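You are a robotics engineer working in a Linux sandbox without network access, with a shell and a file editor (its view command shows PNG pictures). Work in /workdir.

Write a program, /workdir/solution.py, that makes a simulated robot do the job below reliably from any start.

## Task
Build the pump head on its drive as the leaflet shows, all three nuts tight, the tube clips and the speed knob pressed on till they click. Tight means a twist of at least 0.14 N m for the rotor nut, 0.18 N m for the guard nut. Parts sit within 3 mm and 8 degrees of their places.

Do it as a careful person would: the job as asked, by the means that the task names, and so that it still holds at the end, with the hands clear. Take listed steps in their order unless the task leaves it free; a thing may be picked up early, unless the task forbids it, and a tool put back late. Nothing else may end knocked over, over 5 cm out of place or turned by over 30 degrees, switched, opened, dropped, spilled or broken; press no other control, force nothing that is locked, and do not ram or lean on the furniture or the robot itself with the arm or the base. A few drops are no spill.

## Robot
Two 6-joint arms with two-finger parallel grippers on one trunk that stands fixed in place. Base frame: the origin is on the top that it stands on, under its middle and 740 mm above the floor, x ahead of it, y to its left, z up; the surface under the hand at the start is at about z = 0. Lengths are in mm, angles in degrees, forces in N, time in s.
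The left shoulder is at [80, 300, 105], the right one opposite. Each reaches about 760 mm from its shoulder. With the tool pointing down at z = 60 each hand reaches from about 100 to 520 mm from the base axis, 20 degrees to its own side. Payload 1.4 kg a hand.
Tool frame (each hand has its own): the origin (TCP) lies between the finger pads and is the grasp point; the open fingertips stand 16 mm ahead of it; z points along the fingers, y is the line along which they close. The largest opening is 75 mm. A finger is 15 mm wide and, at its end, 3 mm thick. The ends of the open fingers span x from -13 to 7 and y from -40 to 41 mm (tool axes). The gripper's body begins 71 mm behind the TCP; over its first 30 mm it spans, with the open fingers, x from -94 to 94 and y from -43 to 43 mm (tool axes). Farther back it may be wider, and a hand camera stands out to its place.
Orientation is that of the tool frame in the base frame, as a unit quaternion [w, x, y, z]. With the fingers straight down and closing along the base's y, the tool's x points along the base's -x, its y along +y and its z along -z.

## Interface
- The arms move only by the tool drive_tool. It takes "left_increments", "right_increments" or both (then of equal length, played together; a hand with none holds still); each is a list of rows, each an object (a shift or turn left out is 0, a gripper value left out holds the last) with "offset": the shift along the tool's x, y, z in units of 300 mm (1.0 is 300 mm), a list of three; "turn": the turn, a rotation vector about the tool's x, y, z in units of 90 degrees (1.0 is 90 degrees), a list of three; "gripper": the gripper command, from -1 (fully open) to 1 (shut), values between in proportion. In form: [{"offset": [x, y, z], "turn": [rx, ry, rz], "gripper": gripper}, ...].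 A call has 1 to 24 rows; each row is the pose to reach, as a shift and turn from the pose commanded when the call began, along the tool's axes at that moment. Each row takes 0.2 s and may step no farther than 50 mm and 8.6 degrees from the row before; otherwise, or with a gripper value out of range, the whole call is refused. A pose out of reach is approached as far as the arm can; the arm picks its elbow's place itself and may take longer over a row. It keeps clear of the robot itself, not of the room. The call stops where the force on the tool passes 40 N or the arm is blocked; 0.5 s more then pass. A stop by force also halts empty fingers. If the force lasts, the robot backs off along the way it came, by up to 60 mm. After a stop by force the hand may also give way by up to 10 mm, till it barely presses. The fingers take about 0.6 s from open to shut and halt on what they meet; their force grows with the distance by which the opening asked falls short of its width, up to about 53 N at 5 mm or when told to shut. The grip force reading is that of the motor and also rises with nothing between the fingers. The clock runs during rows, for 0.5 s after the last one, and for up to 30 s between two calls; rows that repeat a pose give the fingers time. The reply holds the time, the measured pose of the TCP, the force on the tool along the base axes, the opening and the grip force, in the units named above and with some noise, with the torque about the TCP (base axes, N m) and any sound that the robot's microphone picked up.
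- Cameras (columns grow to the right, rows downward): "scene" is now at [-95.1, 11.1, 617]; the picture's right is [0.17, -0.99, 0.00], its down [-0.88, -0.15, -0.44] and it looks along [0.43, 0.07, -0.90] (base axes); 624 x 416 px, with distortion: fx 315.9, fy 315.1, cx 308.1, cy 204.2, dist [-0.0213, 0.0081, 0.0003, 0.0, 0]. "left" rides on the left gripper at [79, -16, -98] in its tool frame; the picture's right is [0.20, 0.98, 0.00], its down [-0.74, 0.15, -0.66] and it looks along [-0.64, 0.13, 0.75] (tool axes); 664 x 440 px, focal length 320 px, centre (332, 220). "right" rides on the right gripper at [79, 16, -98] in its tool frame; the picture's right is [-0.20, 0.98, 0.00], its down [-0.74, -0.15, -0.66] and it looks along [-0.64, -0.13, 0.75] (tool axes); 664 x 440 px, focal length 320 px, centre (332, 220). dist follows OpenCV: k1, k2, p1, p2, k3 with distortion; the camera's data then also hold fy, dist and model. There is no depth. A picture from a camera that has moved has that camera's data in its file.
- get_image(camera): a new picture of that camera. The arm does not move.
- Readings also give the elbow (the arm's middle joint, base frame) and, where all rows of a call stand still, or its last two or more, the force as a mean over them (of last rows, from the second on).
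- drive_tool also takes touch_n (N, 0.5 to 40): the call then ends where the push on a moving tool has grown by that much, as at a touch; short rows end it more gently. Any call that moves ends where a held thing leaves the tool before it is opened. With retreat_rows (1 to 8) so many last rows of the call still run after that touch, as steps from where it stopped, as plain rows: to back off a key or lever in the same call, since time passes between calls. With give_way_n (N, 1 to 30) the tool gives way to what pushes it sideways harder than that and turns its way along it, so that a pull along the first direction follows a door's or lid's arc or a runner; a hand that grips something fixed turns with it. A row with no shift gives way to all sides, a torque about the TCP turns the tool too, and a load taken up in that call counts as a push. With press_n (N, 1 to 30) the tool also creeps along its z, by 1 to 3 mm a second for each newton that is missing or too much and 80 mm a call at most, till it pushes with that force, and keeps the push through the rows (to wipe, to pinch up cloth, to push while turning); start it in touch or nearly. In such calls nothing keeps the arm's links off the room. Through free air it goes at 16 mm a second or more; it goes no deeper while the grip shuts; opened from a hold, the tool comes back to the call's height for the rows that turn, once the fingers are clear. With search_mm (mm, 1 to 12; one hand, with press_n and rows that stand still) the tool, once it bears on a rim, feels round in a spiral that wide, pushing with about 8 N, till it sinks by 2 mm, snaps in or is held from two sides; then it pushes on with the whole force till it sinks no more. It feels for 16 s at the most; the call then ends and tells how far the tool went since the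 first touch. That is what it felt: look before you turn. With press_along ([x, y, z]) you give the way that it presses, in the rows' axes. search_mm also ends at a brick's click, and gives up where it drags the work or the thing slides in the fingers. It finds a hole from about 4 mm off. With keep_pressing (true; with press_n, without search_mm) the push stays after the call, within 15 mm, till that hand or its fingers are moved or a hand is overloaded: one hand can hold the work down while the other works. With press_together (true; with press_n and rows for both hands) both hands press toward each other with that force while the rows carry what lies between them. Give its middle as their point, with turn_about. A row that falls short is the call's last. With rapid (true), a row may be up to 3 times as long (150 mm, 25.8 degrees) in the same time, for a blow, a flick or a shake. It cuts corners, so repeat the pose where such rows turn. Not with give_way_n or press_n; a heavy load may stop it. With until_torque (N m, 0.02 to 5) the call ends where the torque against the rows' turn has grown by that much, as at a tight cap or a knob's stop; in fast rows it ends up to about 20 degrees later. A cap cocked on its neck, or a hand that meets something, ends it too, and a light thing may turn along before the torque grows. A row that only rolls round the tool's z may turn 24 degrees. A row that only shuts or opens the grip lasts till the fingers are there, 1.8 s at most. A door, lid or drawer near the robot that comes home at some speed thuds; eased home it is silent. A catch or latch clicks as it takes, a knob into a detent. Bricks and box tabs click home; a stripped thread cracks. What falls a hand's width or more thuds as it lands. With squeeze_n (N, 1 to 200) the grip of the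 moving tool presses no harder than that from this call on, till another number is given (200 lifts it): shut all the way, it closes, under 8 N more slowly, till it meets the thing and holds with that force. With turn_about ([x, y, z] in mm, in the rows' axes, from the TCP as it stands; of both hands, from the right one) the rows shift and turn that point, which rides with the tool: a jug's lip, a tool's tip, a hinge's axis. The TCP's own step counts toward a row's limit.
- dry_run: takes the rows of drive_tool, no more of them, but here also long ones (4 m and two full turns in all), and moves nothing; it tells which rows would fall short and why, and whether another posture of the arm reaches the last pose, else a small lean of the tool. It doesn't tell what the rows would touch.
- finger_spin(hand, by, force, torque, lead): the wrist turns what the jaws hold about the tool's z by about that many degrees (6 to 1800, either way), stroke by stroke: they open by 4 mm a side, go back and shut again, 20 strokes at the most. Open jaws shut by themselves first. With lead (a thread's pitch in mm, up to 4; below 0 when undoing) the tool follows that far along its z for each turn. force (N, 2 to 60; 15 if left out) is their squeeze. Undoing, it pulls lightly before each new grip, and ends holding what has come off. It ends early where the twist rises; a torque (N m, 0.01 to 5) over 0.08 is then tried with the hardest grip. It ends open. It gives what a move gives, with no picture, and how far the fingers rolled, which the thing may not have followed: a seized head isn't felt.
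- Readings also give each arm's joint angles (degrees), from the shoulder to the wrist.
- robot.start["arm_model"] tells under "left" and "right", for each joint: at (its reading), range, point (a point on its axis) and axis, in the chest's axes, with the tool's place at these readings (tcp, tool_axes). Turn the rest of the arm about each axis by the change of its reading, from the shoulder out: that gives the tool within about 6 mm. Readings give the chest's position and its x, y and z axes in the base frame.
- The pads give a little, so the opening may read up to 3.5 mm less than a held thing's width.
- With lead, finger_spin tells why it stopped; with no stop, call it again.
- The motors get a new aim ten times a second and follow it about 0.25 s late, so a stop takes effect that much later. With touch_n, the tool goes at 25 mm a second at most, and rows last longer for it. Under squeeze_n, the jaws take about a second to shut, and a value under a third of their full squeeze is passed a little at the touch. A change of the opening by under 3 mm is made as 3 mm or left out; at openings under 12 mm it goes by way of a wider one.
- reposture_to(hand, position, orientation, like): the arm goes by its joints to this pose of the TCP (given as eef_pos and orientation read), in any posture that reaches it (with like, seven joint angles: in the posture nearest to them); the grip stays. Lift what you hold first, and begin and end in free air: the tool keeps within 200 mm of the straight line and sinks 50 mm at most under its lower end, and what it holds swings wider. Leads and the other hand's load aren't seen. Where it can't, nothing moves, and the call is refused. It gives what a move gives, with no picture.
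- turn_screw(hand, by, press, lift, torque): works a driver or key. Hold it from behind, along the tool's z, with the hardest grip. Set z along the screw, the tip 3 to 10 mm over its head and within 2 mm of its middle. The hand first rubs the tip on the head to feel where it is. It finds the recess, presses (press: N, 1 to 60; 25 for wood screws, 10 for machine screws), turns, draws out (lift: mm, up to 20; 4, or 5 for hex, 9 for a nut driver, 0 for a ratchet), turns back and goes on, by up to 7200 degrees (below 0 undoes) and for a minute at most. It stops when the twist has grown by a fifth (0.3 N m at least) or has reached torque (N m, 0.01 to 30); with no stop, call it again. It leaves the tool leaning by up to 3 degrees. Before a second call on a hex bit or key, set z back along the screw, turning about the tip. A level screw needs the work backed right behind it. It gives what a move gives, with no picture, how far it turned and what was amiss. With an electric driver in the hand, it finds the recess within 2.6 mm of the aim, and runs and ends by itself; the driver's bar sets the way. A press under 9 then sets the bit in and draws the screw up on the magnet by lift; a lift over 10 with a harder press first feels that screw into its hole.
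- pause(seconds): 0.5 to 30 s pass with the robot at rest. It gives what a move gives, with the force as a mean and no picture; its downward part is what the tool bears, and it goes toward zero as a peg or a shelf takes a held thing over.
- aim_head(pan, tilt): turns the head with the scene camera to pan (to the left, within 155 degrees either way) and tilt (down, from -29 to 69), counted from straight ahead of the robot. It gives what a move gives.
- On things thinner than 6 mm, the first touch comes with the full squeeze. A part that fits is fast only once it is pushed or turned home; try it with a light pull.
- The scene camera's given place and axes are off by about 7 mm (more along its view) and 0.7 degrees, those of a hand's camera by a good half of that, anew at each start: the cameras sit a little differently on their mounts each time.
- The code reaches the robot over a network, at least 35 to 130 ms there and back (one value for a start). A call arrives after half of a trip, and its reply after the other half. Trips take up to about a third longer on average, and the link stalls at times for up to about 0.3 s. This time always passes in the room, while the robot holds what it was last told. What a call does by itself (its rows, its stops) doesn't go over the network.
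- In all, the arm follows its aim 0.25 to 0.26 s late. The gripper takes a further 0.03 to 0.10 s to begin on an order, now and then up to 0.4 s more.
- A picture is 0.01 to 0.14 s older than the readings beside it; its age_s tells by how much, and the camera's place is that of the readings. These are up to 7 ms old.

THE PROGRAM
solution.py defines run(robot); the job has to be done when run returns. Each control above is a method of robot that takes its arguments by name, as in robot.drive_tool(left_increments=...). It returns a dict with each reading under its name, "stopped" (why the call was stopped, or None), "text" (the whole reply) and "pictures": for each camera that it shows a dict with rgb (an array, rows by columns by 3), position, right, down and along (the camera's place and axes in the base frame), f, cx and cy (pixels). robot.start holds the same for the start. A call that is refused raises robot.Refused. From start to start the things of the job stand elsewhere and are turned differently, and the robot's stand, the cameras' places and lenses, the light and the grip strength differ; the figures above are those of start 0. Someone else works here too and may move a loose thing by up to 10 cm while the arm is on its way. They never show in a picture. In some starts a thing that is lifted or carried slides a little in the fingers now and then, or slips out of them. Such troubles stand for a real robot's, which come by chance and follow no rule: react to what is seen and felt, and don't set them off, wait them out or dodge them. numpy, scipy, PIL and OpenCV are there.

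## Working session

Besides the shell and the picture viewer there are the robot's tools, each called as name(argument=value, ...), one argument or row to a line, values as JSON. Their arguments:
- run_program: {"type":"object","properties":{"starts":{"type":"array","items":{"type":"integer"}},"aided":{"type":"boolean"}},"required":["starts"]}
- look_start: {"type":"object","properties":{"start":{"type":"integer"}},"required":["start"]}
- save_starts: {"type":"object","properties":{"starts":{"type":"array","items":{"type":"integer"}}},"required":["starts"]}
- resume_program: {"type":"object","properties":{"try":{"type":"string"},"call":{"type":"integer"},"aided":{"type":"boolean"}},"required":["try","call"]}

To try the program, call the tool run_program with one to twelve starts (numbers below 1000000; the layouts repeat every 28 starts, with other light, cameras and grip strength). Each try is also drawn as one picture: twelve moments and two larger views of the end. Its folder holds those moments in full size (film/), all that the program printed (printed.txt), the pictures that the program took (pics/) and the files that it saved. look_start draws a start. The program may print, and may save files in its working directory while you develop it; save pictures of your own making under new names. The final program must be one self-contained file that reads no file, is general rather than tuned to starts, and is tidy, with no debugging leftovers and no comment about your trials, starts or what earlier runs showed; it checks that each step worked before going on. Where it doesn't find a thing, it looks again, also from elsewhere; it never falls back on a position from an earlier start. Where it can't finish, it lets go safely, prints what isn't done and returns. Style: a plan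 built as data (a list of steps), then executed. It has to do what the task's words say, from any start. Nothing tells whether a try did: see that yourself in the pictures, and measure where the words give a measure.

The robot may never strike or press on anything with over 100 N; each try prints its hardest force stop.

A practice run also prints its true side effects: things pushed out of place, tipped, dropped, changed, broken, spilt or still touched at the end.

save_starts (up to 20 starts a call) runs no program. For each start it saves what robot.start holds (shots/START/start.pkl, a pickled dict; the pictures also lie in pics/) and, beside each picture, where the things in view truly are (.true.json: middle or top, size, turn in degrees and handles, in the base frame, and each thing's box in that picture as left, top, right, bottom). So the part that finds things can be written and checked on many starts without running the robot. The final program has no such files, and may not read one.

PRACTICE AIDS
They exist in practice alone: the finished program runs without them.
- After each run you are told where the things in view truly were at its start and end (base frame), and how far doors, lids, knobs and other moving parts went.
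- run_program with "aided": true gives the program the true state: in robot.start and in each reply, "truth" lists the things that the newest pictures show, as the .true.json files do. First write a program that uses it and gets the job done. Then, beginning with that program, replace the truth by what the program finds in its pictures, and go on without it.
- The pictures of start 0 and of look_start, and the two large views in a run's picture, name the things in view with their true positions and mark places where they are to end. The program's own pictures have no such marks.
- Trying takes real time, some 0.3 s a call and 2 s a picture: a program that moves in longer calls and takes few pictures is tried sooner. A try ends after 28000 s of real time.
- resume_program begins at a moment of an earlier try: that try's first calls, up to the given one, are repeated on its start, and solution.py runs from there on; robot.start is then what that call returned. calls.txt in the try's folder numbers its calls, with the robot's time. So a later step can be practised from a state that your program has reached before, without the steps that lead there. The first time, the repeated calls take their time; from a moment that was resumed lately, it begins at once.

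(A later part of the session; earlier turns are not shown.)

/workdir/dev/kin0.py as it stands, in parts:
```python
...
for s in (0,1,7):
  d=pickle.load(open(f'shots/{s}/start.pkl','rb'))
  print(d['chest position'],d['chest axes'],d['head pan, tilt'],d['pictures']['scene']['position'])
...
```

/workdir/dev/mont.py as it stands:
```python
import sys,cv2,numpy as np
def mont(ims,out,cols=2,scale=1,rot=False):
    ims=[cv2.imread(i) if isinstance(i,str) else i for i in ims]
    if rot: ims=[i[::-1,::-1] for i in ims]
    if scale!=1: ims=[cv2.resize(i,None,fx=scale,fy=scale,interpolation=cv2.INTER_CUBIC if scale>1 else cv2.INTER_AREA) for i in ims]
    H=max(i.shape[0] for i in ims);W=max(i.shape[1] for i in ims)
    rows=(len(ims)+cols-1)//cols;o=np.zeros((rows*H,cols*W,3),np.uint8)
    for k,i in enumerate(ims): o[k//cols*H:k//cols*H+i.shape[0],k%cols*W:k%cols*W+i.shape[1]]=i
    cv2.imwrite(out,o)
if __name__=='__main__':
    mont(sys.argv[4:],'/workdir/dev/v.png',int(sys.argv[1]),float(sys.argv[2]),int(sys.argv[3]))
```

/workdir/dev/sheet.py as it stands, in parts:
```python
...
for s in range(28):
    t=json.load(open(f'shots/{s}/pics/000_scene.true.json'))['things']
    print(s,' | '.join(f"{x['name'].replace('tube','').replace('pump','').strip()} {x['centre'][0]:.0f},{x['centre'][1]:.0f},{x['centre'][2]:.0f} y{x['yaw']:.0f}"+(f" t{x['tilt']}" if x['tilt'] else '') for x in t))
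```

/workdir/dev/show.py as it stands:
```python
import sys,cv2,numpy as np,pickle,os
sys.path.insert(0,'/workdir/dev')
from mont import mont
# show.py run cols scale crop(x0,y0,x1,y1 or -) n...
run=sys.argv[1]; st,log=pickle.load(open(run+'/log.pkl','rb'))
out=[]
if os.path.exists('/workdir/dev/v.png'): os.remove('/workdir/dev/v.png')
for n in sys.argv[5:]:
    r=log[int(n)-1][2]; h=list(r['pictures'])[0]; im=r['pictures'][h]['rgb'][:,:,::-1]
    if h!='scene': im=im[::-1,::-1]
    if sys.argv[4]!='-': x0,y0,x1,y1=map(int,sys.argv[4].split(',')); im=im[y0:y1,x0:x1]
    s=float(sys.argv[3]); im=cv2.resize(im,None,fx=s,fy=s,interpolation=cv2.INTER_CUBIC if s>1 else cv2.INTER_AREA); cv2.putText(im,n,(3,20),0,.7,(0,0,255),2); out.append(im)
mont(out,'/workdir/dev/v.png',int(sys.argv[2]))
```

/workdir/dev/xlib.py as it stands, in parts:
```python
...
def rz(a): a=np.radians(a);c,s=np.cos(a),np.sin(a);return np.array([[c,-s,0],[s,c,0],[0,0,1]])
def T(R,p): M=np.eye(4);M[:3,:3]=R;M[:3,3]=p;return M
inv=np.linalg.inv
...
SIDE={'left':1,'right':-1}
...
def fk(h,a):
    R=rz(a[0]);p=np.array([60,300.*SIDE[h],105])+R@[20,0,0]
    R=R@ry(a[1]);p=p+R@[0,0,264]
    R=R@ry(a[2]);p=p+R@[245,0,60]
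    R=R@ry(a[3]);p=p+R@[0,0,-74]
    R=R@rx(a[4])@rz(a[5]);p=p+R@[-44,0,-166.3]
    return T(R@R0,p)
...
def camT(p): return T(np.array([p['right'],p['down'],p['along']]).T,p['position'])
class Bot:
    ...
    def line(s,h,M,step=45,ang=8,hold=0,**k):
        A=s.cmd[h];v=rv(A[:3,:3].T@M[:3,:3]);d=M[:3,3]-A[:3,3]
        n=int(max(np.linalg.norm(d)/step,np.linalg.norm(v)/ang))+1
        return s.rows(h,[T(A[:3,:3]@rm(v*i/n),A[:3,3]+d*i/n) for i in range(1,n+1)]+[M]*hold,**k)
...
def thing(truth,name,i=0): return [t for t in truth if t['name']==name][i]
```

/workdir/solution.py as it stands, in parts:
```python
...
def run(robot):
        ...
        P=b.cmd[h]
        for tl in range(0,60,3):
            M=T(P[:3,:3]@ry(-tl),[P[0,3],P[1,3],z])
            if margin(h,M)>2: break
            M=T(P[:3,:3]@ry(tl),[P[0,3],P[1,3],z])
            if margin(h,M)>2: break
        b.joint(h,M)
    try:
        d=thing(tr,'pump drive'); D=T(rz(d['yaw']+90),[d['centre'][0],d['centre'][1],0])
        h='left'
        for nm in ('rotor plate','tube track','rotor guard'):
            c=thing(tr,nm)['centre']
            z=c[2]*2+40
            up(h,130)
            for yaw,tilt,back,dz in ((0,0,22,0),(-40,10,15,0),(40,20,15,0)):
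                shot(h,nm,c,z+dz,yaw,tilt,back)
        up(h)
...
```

View /workdir/dev/v.png

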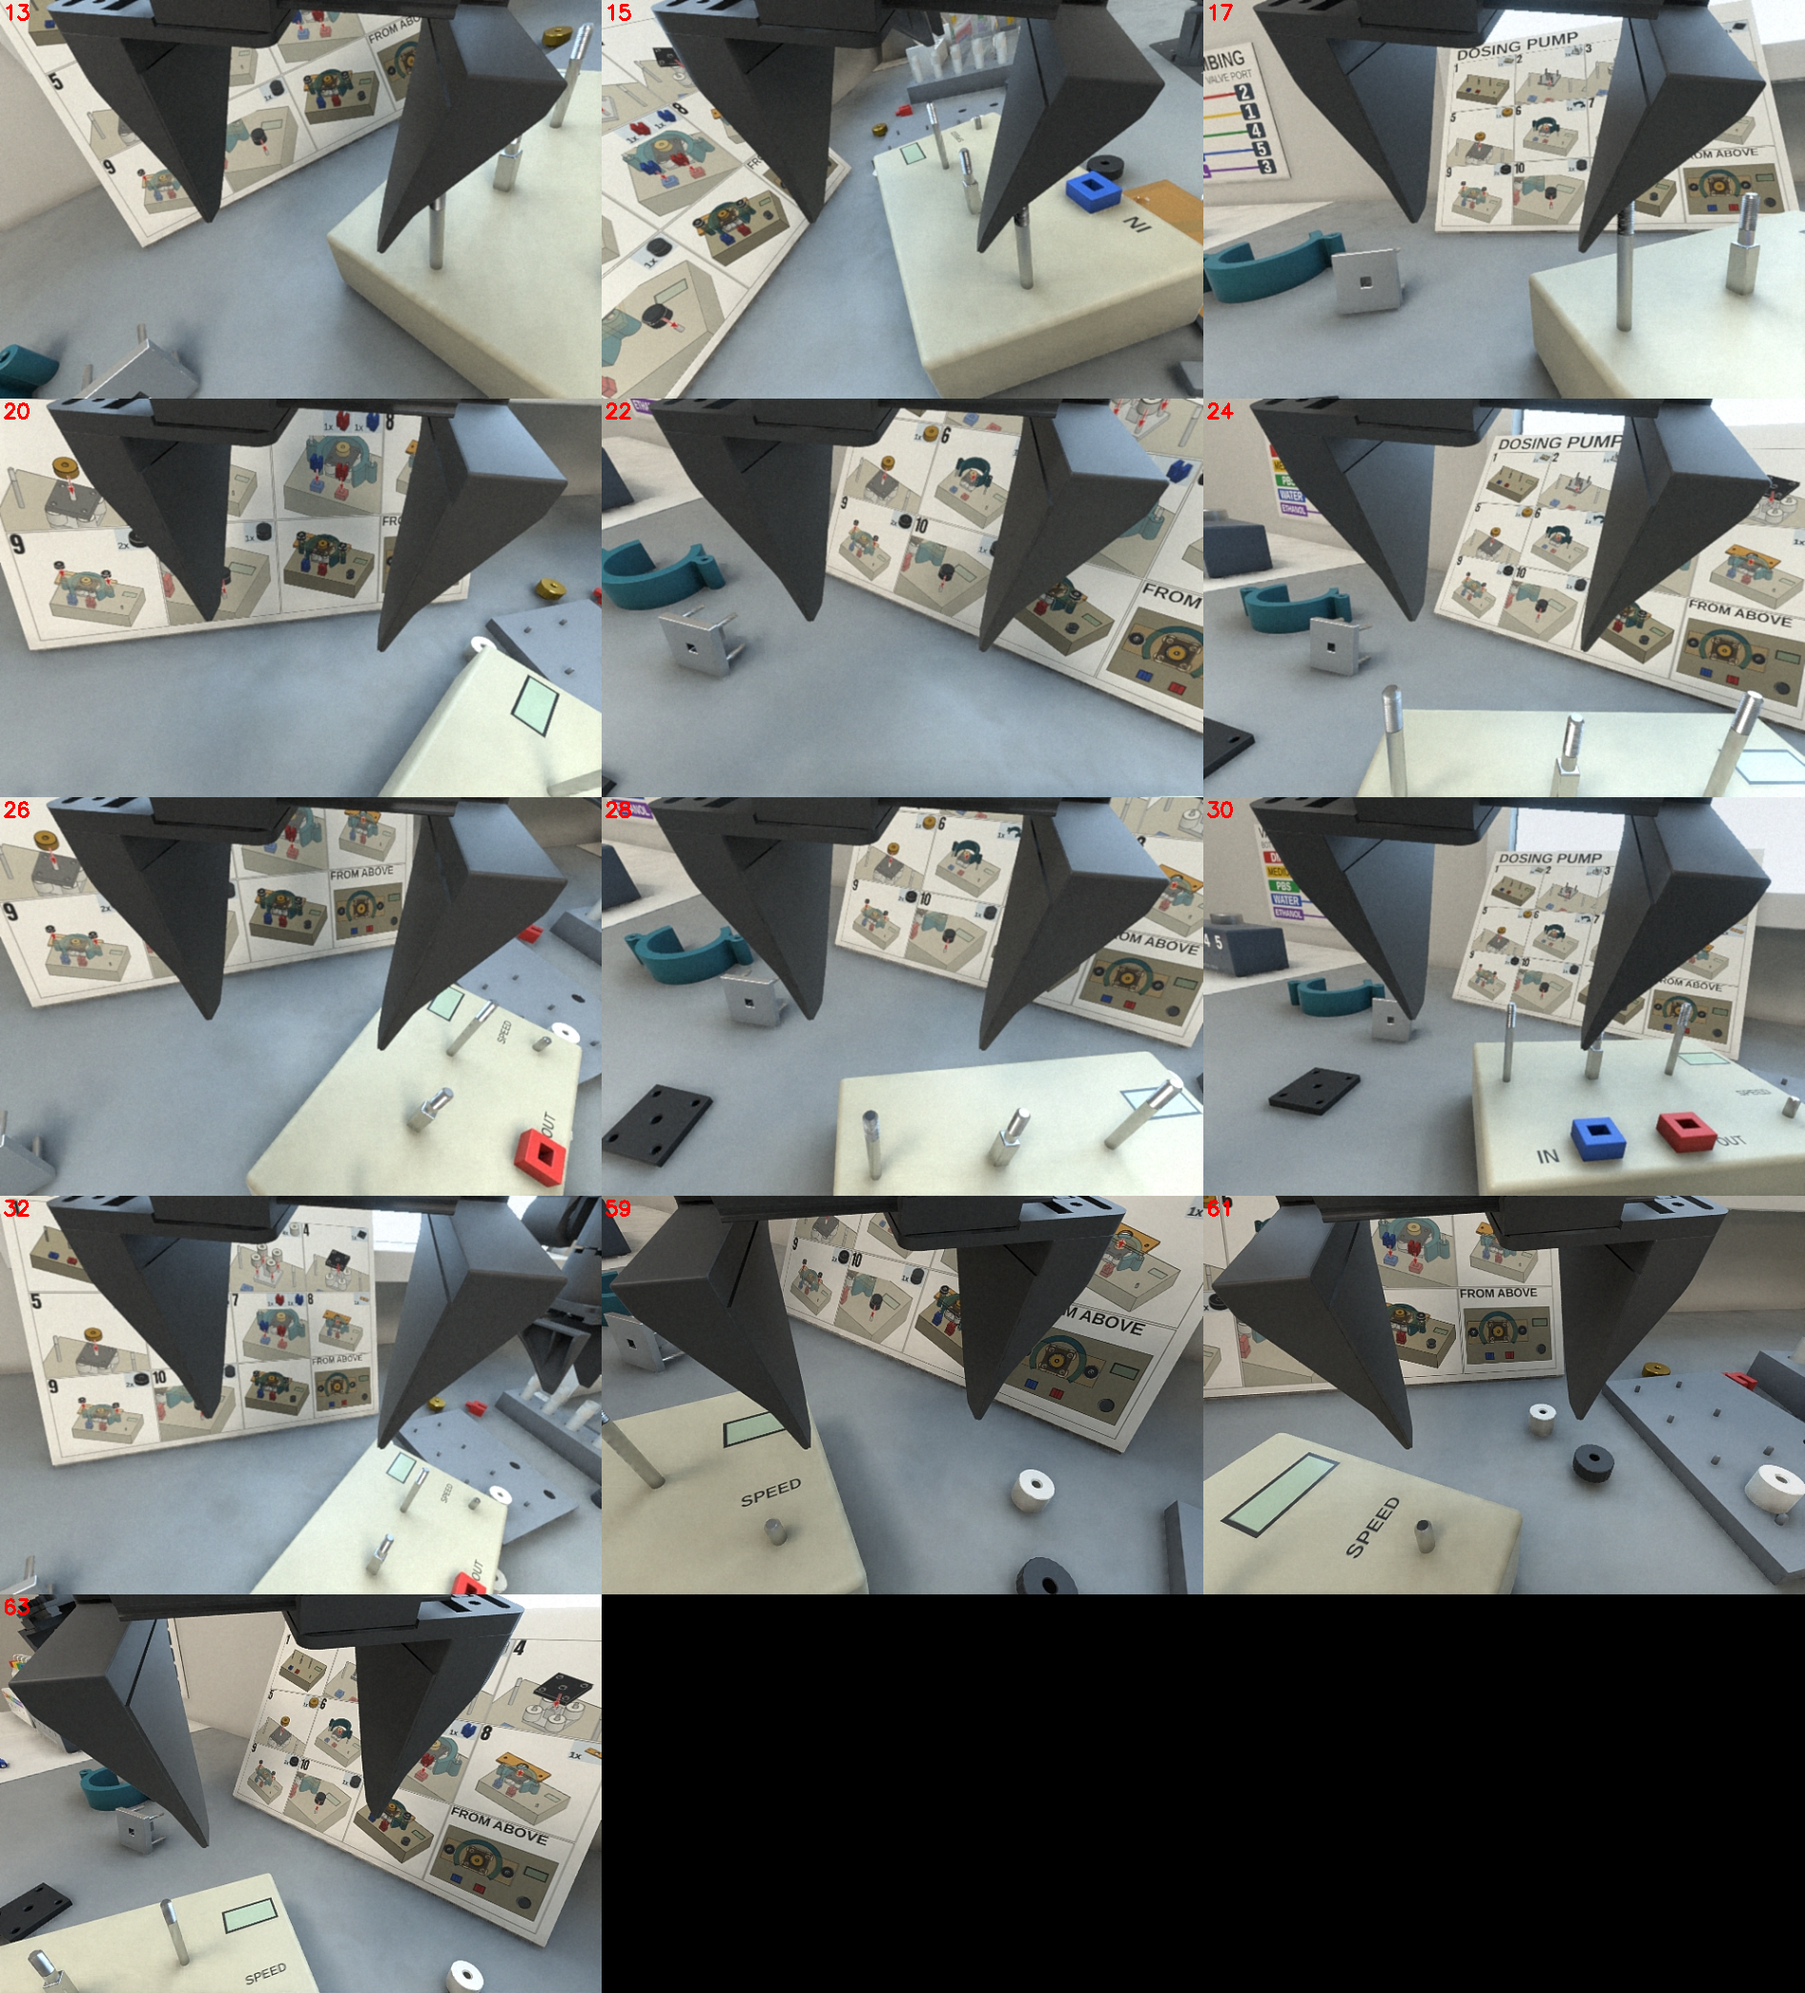

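```bash
cd /workdir; python3 - <<'E'
import sys,cv2,pickle,numpy as np
sys.path.insert(0,'/workdir/dev')
from mont import mont
out=[]
for run,ns in (('007_start4',(41,43,45,47,50,52,54)),('007_start3',(35,37,39,41,44,46,48,50,3,5,7))):
    st,log=pickle.load(open(f'runs/{run}/log.pkl','rb'))
    for n in ns:
        r=log[n-1][2]; h=list(r['pictures'])[0]; im=r['pictures'][h]['rgb'][::-1,::-1,::-1]
        im=cv2.resize(im[240:420,260:420],None,fx=2,fy=2,interpolation=cv2.INTER_CUBIC); cv2.putText(im,str(n),(3,20),0,.7,(0,0,255),2); out.append(im)
mont(out,'dev/v.png',6)
E
```

```text
(no output)
```

View /workdir/dev/v.png

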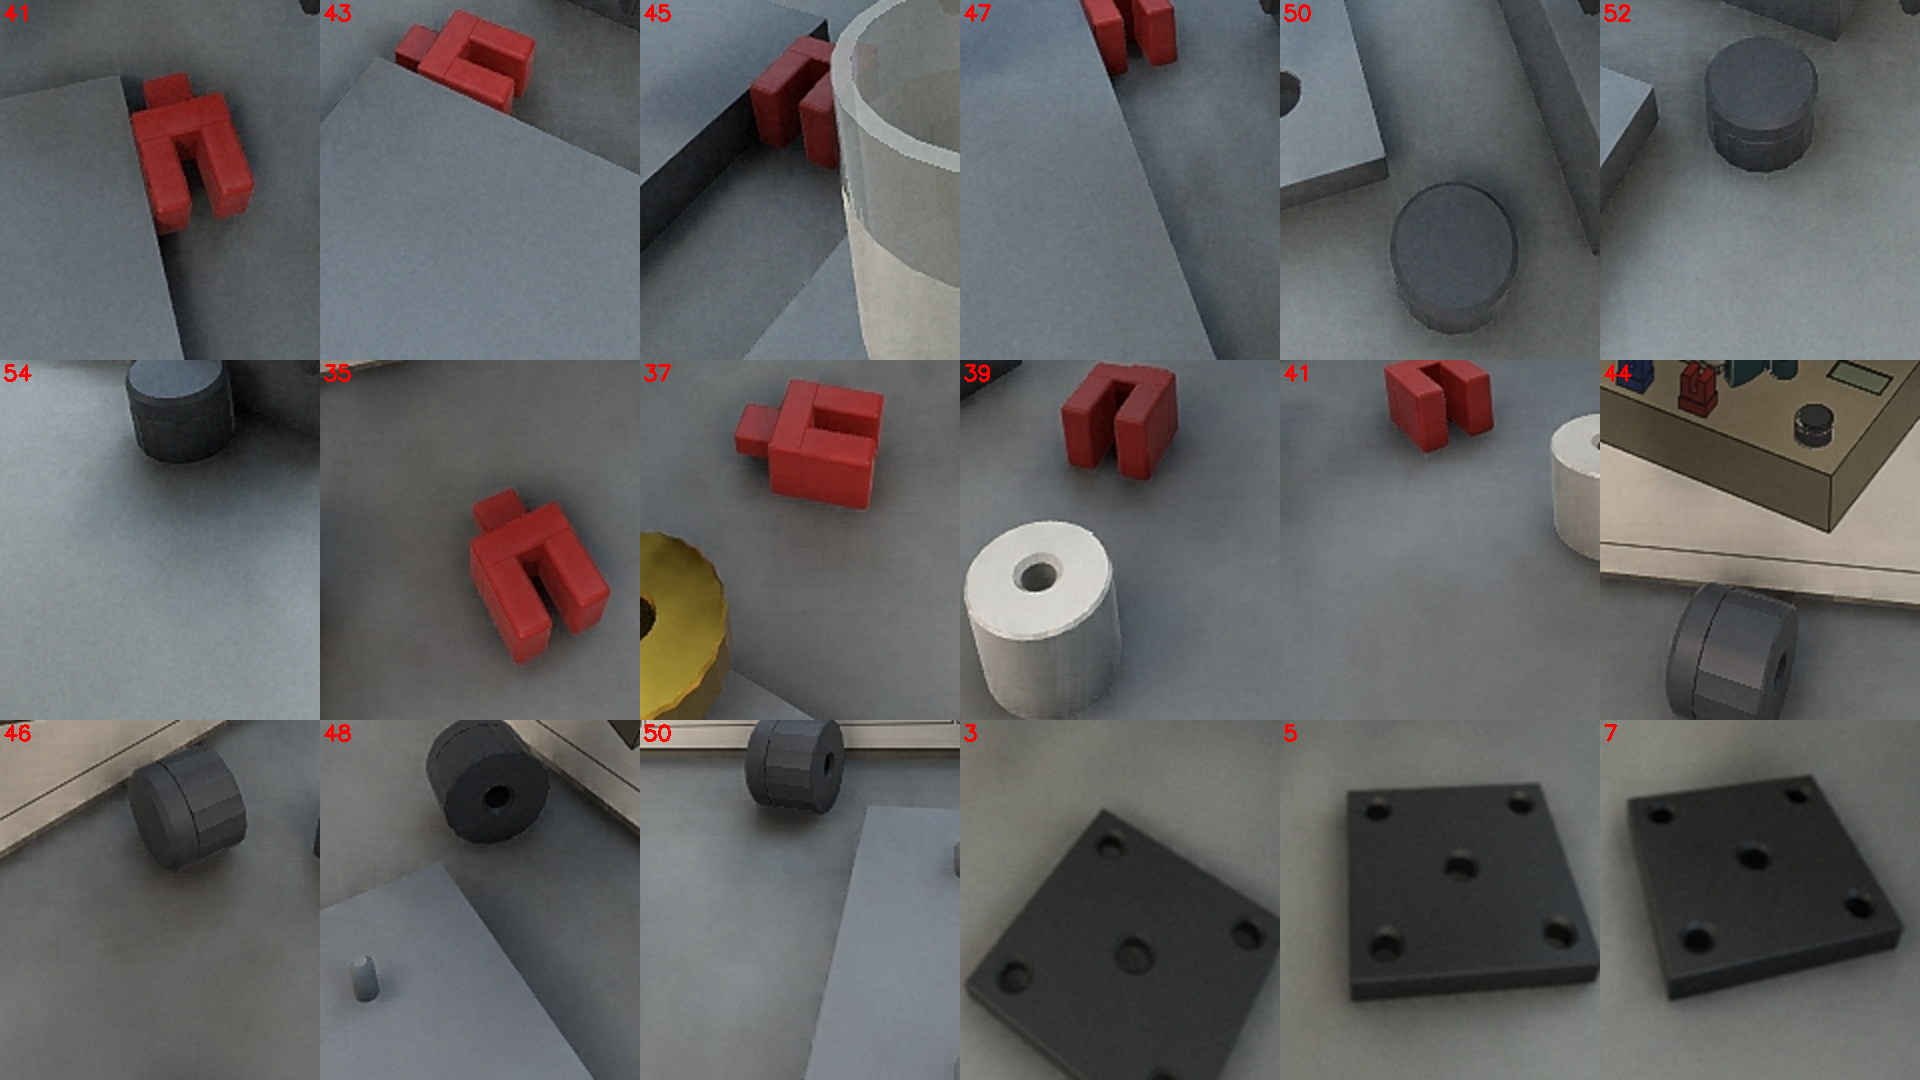

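```bash
cd /workdir; cat > dev/dryfit.py <<'E'
import sys,re; sys.path.insert(0,'/workdir/dev')
from xlib import *
from collections import Counter
D=pickle.load(open('runs/007_start4/dry.pkl','rb'))+pickle.load(open('runs/007_start3/dry.pkl','rb'))
X=[];cn=Counter()
for h,A,t in D:
    m=re.search(r'\(row (\d+): ([^;]*);',t)
    cn[m.group(2) if m else t[:40]]+=1
    bad=int(m.group(1))-1 if m else 24
    for i,a in enumerate(A[:bad+1]):
        if i==bad and 'meet' not in m.group(2): continue
        M=fk(h,a); 
        X.append((h,a,M,i==bad))
print(cn); print(D[0][2]); print(D[1][2])
pickle.dump(X,open('dev/dryX.pkl','wb'))
for h,a,M,bad in X:
    if bad:
        c=(M@[79,-16*SIDE[h],-98,1])[:3]-[60,300*SIDE[h],105]; p=M[:3,3]-[60,300*SIDE[h],105]
        if np.random.rand()<.12: print(h,a.round(),M[:3,3].round(),(rz(-a[0])@c).round(),(rz(-a[0])@p).round())
E
python3 dev/dryfit.py
```

```text
Counter({"the arm would meet the robot's body": 358, 'every row is in reach': 239, 'joint 6 at its end (1 is at the shoulder)': 3})
left hand would fall short: row 12, 13, 14, 15, 16, 17, 18, 19, 20, 21, 22, 23, 24 (row 12: the arm would meet the robot's body; short by 4.0 mm and 1.0 degrees; no clear posture reaches the last pose from here; it does with the tool turned by [-12.0, 7.0, -7.0] degrees about the base axes)
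every row is in reach
left [-25. -43.  60. -43.  17.  21.] [217. 263.  52.] [ 62. -36.  -9.] [158.  34. -53.]
left [-28. -51.  48. -11.  -5.   3.] [115. 253. 100.] [-30. -27.  72.] [ 70. -15.  -5.]
left [ 27. -32.  44. -11.  -7.  12.] [149. 314. 101.] [ 13. -49.  97.] [ 86. -28.  -4.]
left [ 14. -33.  51. -20.  16.  57.] [169. 338.  63.] [ 82. -88.  30.] [115.  11. -42.]
left [-86.   4.  28. -37.  -8. -44.] [88. 32. 47.] [193.  63.  26.] [269.   7. -58.]
left [-100.  -10.   22.  -21.  -14.  -60.] [ 13.  63. 127.] [176.  78.  92.] [242.  -5.  22.]
left [ 40. -37.  39.  -8.  -3.  36.] [158. 336. 124.] [ 34. -89. 114.] [ 98. -34.  19.]
left [-13. -18.  42.  -9.  -1.  27.] [138. 258.  89.] [ 51. -71.  96.] [ 86. -22. -16.]
left [-130.  -29.   45.  -11.    8.  -53.] [ 45. 191.  95.] [ 45.  97. 100.] [ 94.  58. -10.]
left [-79. -28.  56. -28.  28.  90.] [125. 170.  33.] [156. -77. -22.] [140.  39. -72.]
right [ 59. -38.  51. -18.  -8. -48.] [ 102. -208.   70.] [52. 92. 49.] [101.  10. -35.]
right [ 85.  17.  20. -38. -10.  67.] [156.   8.  25.] [ 269. -117.   27.] [315. -68. -80.]
right [ 76.   4.  26. -24. -18. -95.] [132. -52.  51.] [288.  94.  13.] [258.  -9. -54.]
right [ 39. -14.  42. -19.  -7.   9.] [ 170. -247.   69.] [ 55. -12.  73.] [119. -27. -36.]
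right [ 50. -32.  52. -23.  -0. -64.] [ 111. -177.   62.] [100. 117.  53.] [127.  39. -43.]
right [ 63. -19.  42. -10.   5. -44.] [  65. -190.   90.] [ 78. 102.  96.] [100.  45. -15.]
right [ 58. -29.  44. -11. -10. -70.] [ 110. -196.   87.] [108. 108.  66.] [114.  13. -18.]
right [ 86.  -0.  28. -23.   1.  17.] [ 83. -98.  72.] [131. -20.  71.] [203. -10. -33.]
right [ 81.  -5.  46. -38.  31.  78.] [ 41. -98.  14.] [168. -65. -44.] [196.  50. -91.]
right [ 97. -14.  49. -36.  -3.  31.] [  72. -144.   28.] [ 77. -52.  22.] [154. -30. -77.]
right [ 77. -28.  59. -55.  -3. -10.] [ 103. -111.   25.] [ 86.  33. -22.] [194.  -0. -80.]
right [-23. -45.  41. -18.   6.  -0.] [ 179. -331.  128.] [12. 24. 87.] [121.  18.  23.]
left [ 33. -39.  53. -21.  -4.  13.] [150. 332.  65.] [  8. -49.  51.] [ 93. -23. -40.]
left [-75. -53.  42.  -9.  -9. -16.] [ 69. 220. 129.] [-28.   8.  87.] [ 80. -13.  24.]
left [-41. -30.  53. -23.  -2. -62.] [171. 248.  53.] [66. 99. 44.] [117.  34. -52.]
left [ -6. -43.  51. -17.  11.  80.] [179. 276.  81.] [ 110. -109.   56.] [121. -12. -24.]
left [-87.   1.  37. -41.  17.  53.] [89. 61. 22.] [202. -83. -12.] [240.  15. -83.]
left [-54. -35.  47. -10. -21. -75.] [103. 206.  84.] [68. 82. 46.] [101. -21. -21.]
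right [ 85.  17.   5. -20.  -5. -49.] [68. 10. 81.] [273.  97.  69.] [310.  19. -24.]
right [ 98. -34.  46. -13. -10.  26.] [  95. -208.   95.] [  7. -50.  89.] [ 86. -48. -10.]
right [104. -19.  50. -44.  -8.   0.] [  40. -116.   36.] [86.  5.  7.] [183. -24. -69.]
right [103.  -8.  38. -24. -13.  28.] [  81. -126.   71.] [ 97. -58.  73.] [165. -58. -34.]
right [ 85.  32.  -1. -16.  -3.  -3.] [94. -3. 33.] [248.  19.  41.] [299.  -6. -72.]
right [ 90.  10.  17. -38.   1. -26.] [39. 21. 66.] [238.  69.  45.] [321.  23. -39.]
right [ 40. -14.  59. -42.  18. -64.] [ 111. -141.   13.] [127. 133.  26.] [141.  90. -92.]
right [ 90.  12.  30. -47.  -7.  90.] [127.  16.  10.] [ 292. -131.   10.] [317. -65. -95.]
right [-25. -25.  44. -10.   8. -21.] [ 150. -300.   96.] [ 31.  67. 103.] [82. 38. -9.]
right [ 93.  -3.  39. -33. -16. -67.] [ 55. -91.  30.] [198.  97.  -1.] [209.  -5. -75.]
```

```bash
cd /workdir
python3 - <<'E'
import sys,cv2,pickle,json,numpy as np
sys.path.insert(0,'/workdir/dev')
from xlib import *
from mont import mont
def ortho(p,D,z,xr,yr,s):
    X,Y=np.meshgrid(np.arange(xr[0],xr[1],1/s),np.arange(yr[1],yr[0],-1/s))
    P=np.stack([X,Y,X*0+z,X*0+1],-1)@(inv(camT(p))@D).T
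    x,y=P[...,0]/P[...,2],P[...,1]/P[...,2]
    if 'dist' in p:
        k=p['dist'];r=x*x+y*y;f=1+k[0]*r+k[1]*r*r;x,y=x*f,y*f
    return cv2.remap(p['rgb'][:,:,::-1],(x*p['f']+p['cx']).astype('f4'),(y*p.get('fy',p['f'])+p['cy']).astype('f4'),cv2.INTER_CUBIC)
acc=[];acc2=[]
for s in range(28):
    d=pickle.load(open(f'shots/{s}/start.pkl','rb'));tr=json.load(open(f'shots/{s}/pics/000_scene.true.json'))['things'];t=thing(tr,'pump drive')
    if t['yaw']>0: continue
    im=ortho(d['pictures']['scene'],T(rz(t['yaw']),[*t['centre'][:2],0]),55,(-140,140),(-100,110),3).astype('f4')
    acc.append(im)
sh=[];ref=acc[0]
f=lambda im: cv2.GaussianBlur(im[:,:,0]-im[:,:,2],(0,0),2)
for im in acc:
    m=cv2.matchTemplate(f(im)[300:560,100:500],f(ref)[370:490,180:420],cv2.TM_CCOEFF_NORMED);y,x=np.unravel_index(m.argmax(),m.shape);sh.append((x,y))
sh=np.array(sh,float);sh-=sh.mean(0);print(sh.std(0)/3)
o=np.mean([cv2.warpAffine(im,np.float32([[1,0,-a],[0,1,-b]]),im.shape[1::-1]) for im,(a,b) in zip(acc,sh)],0).astype('u1')
for x in range(-120,121,20): cv2.line(o,((x+140)*3,0),((x+140)*3,630),(0,0,0) if x==0 else (120,120,120),1); cv2.putText(o,str(x),((x+140)*3,12),0,.4,(0,0,255))
for y in range(-80,101,20): cv2.line(o,(0,(110-y)*3),(840,(110-y)*3),(0,0,0) if y==0 else (120,120,120),1); cv2.putText(o,str(y),(0,(110-y)*3),0,.4,(0,0,255))
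st,log=pickle.load(open('runs/007_start4/log.pkl','rb'))
a=cv2.resize(log[29][2]['pictures']['left']['rgb'][::-1,::-1,::-1][215:440,290:664],None,fx=2.8,fy=2.8,interpolation=cv2.INTER_CUBIC)
cv2.imwrite('dev/v.png',np.hstack([o,a[:630]]))
E
```

```text
[5.79 8.44]
```

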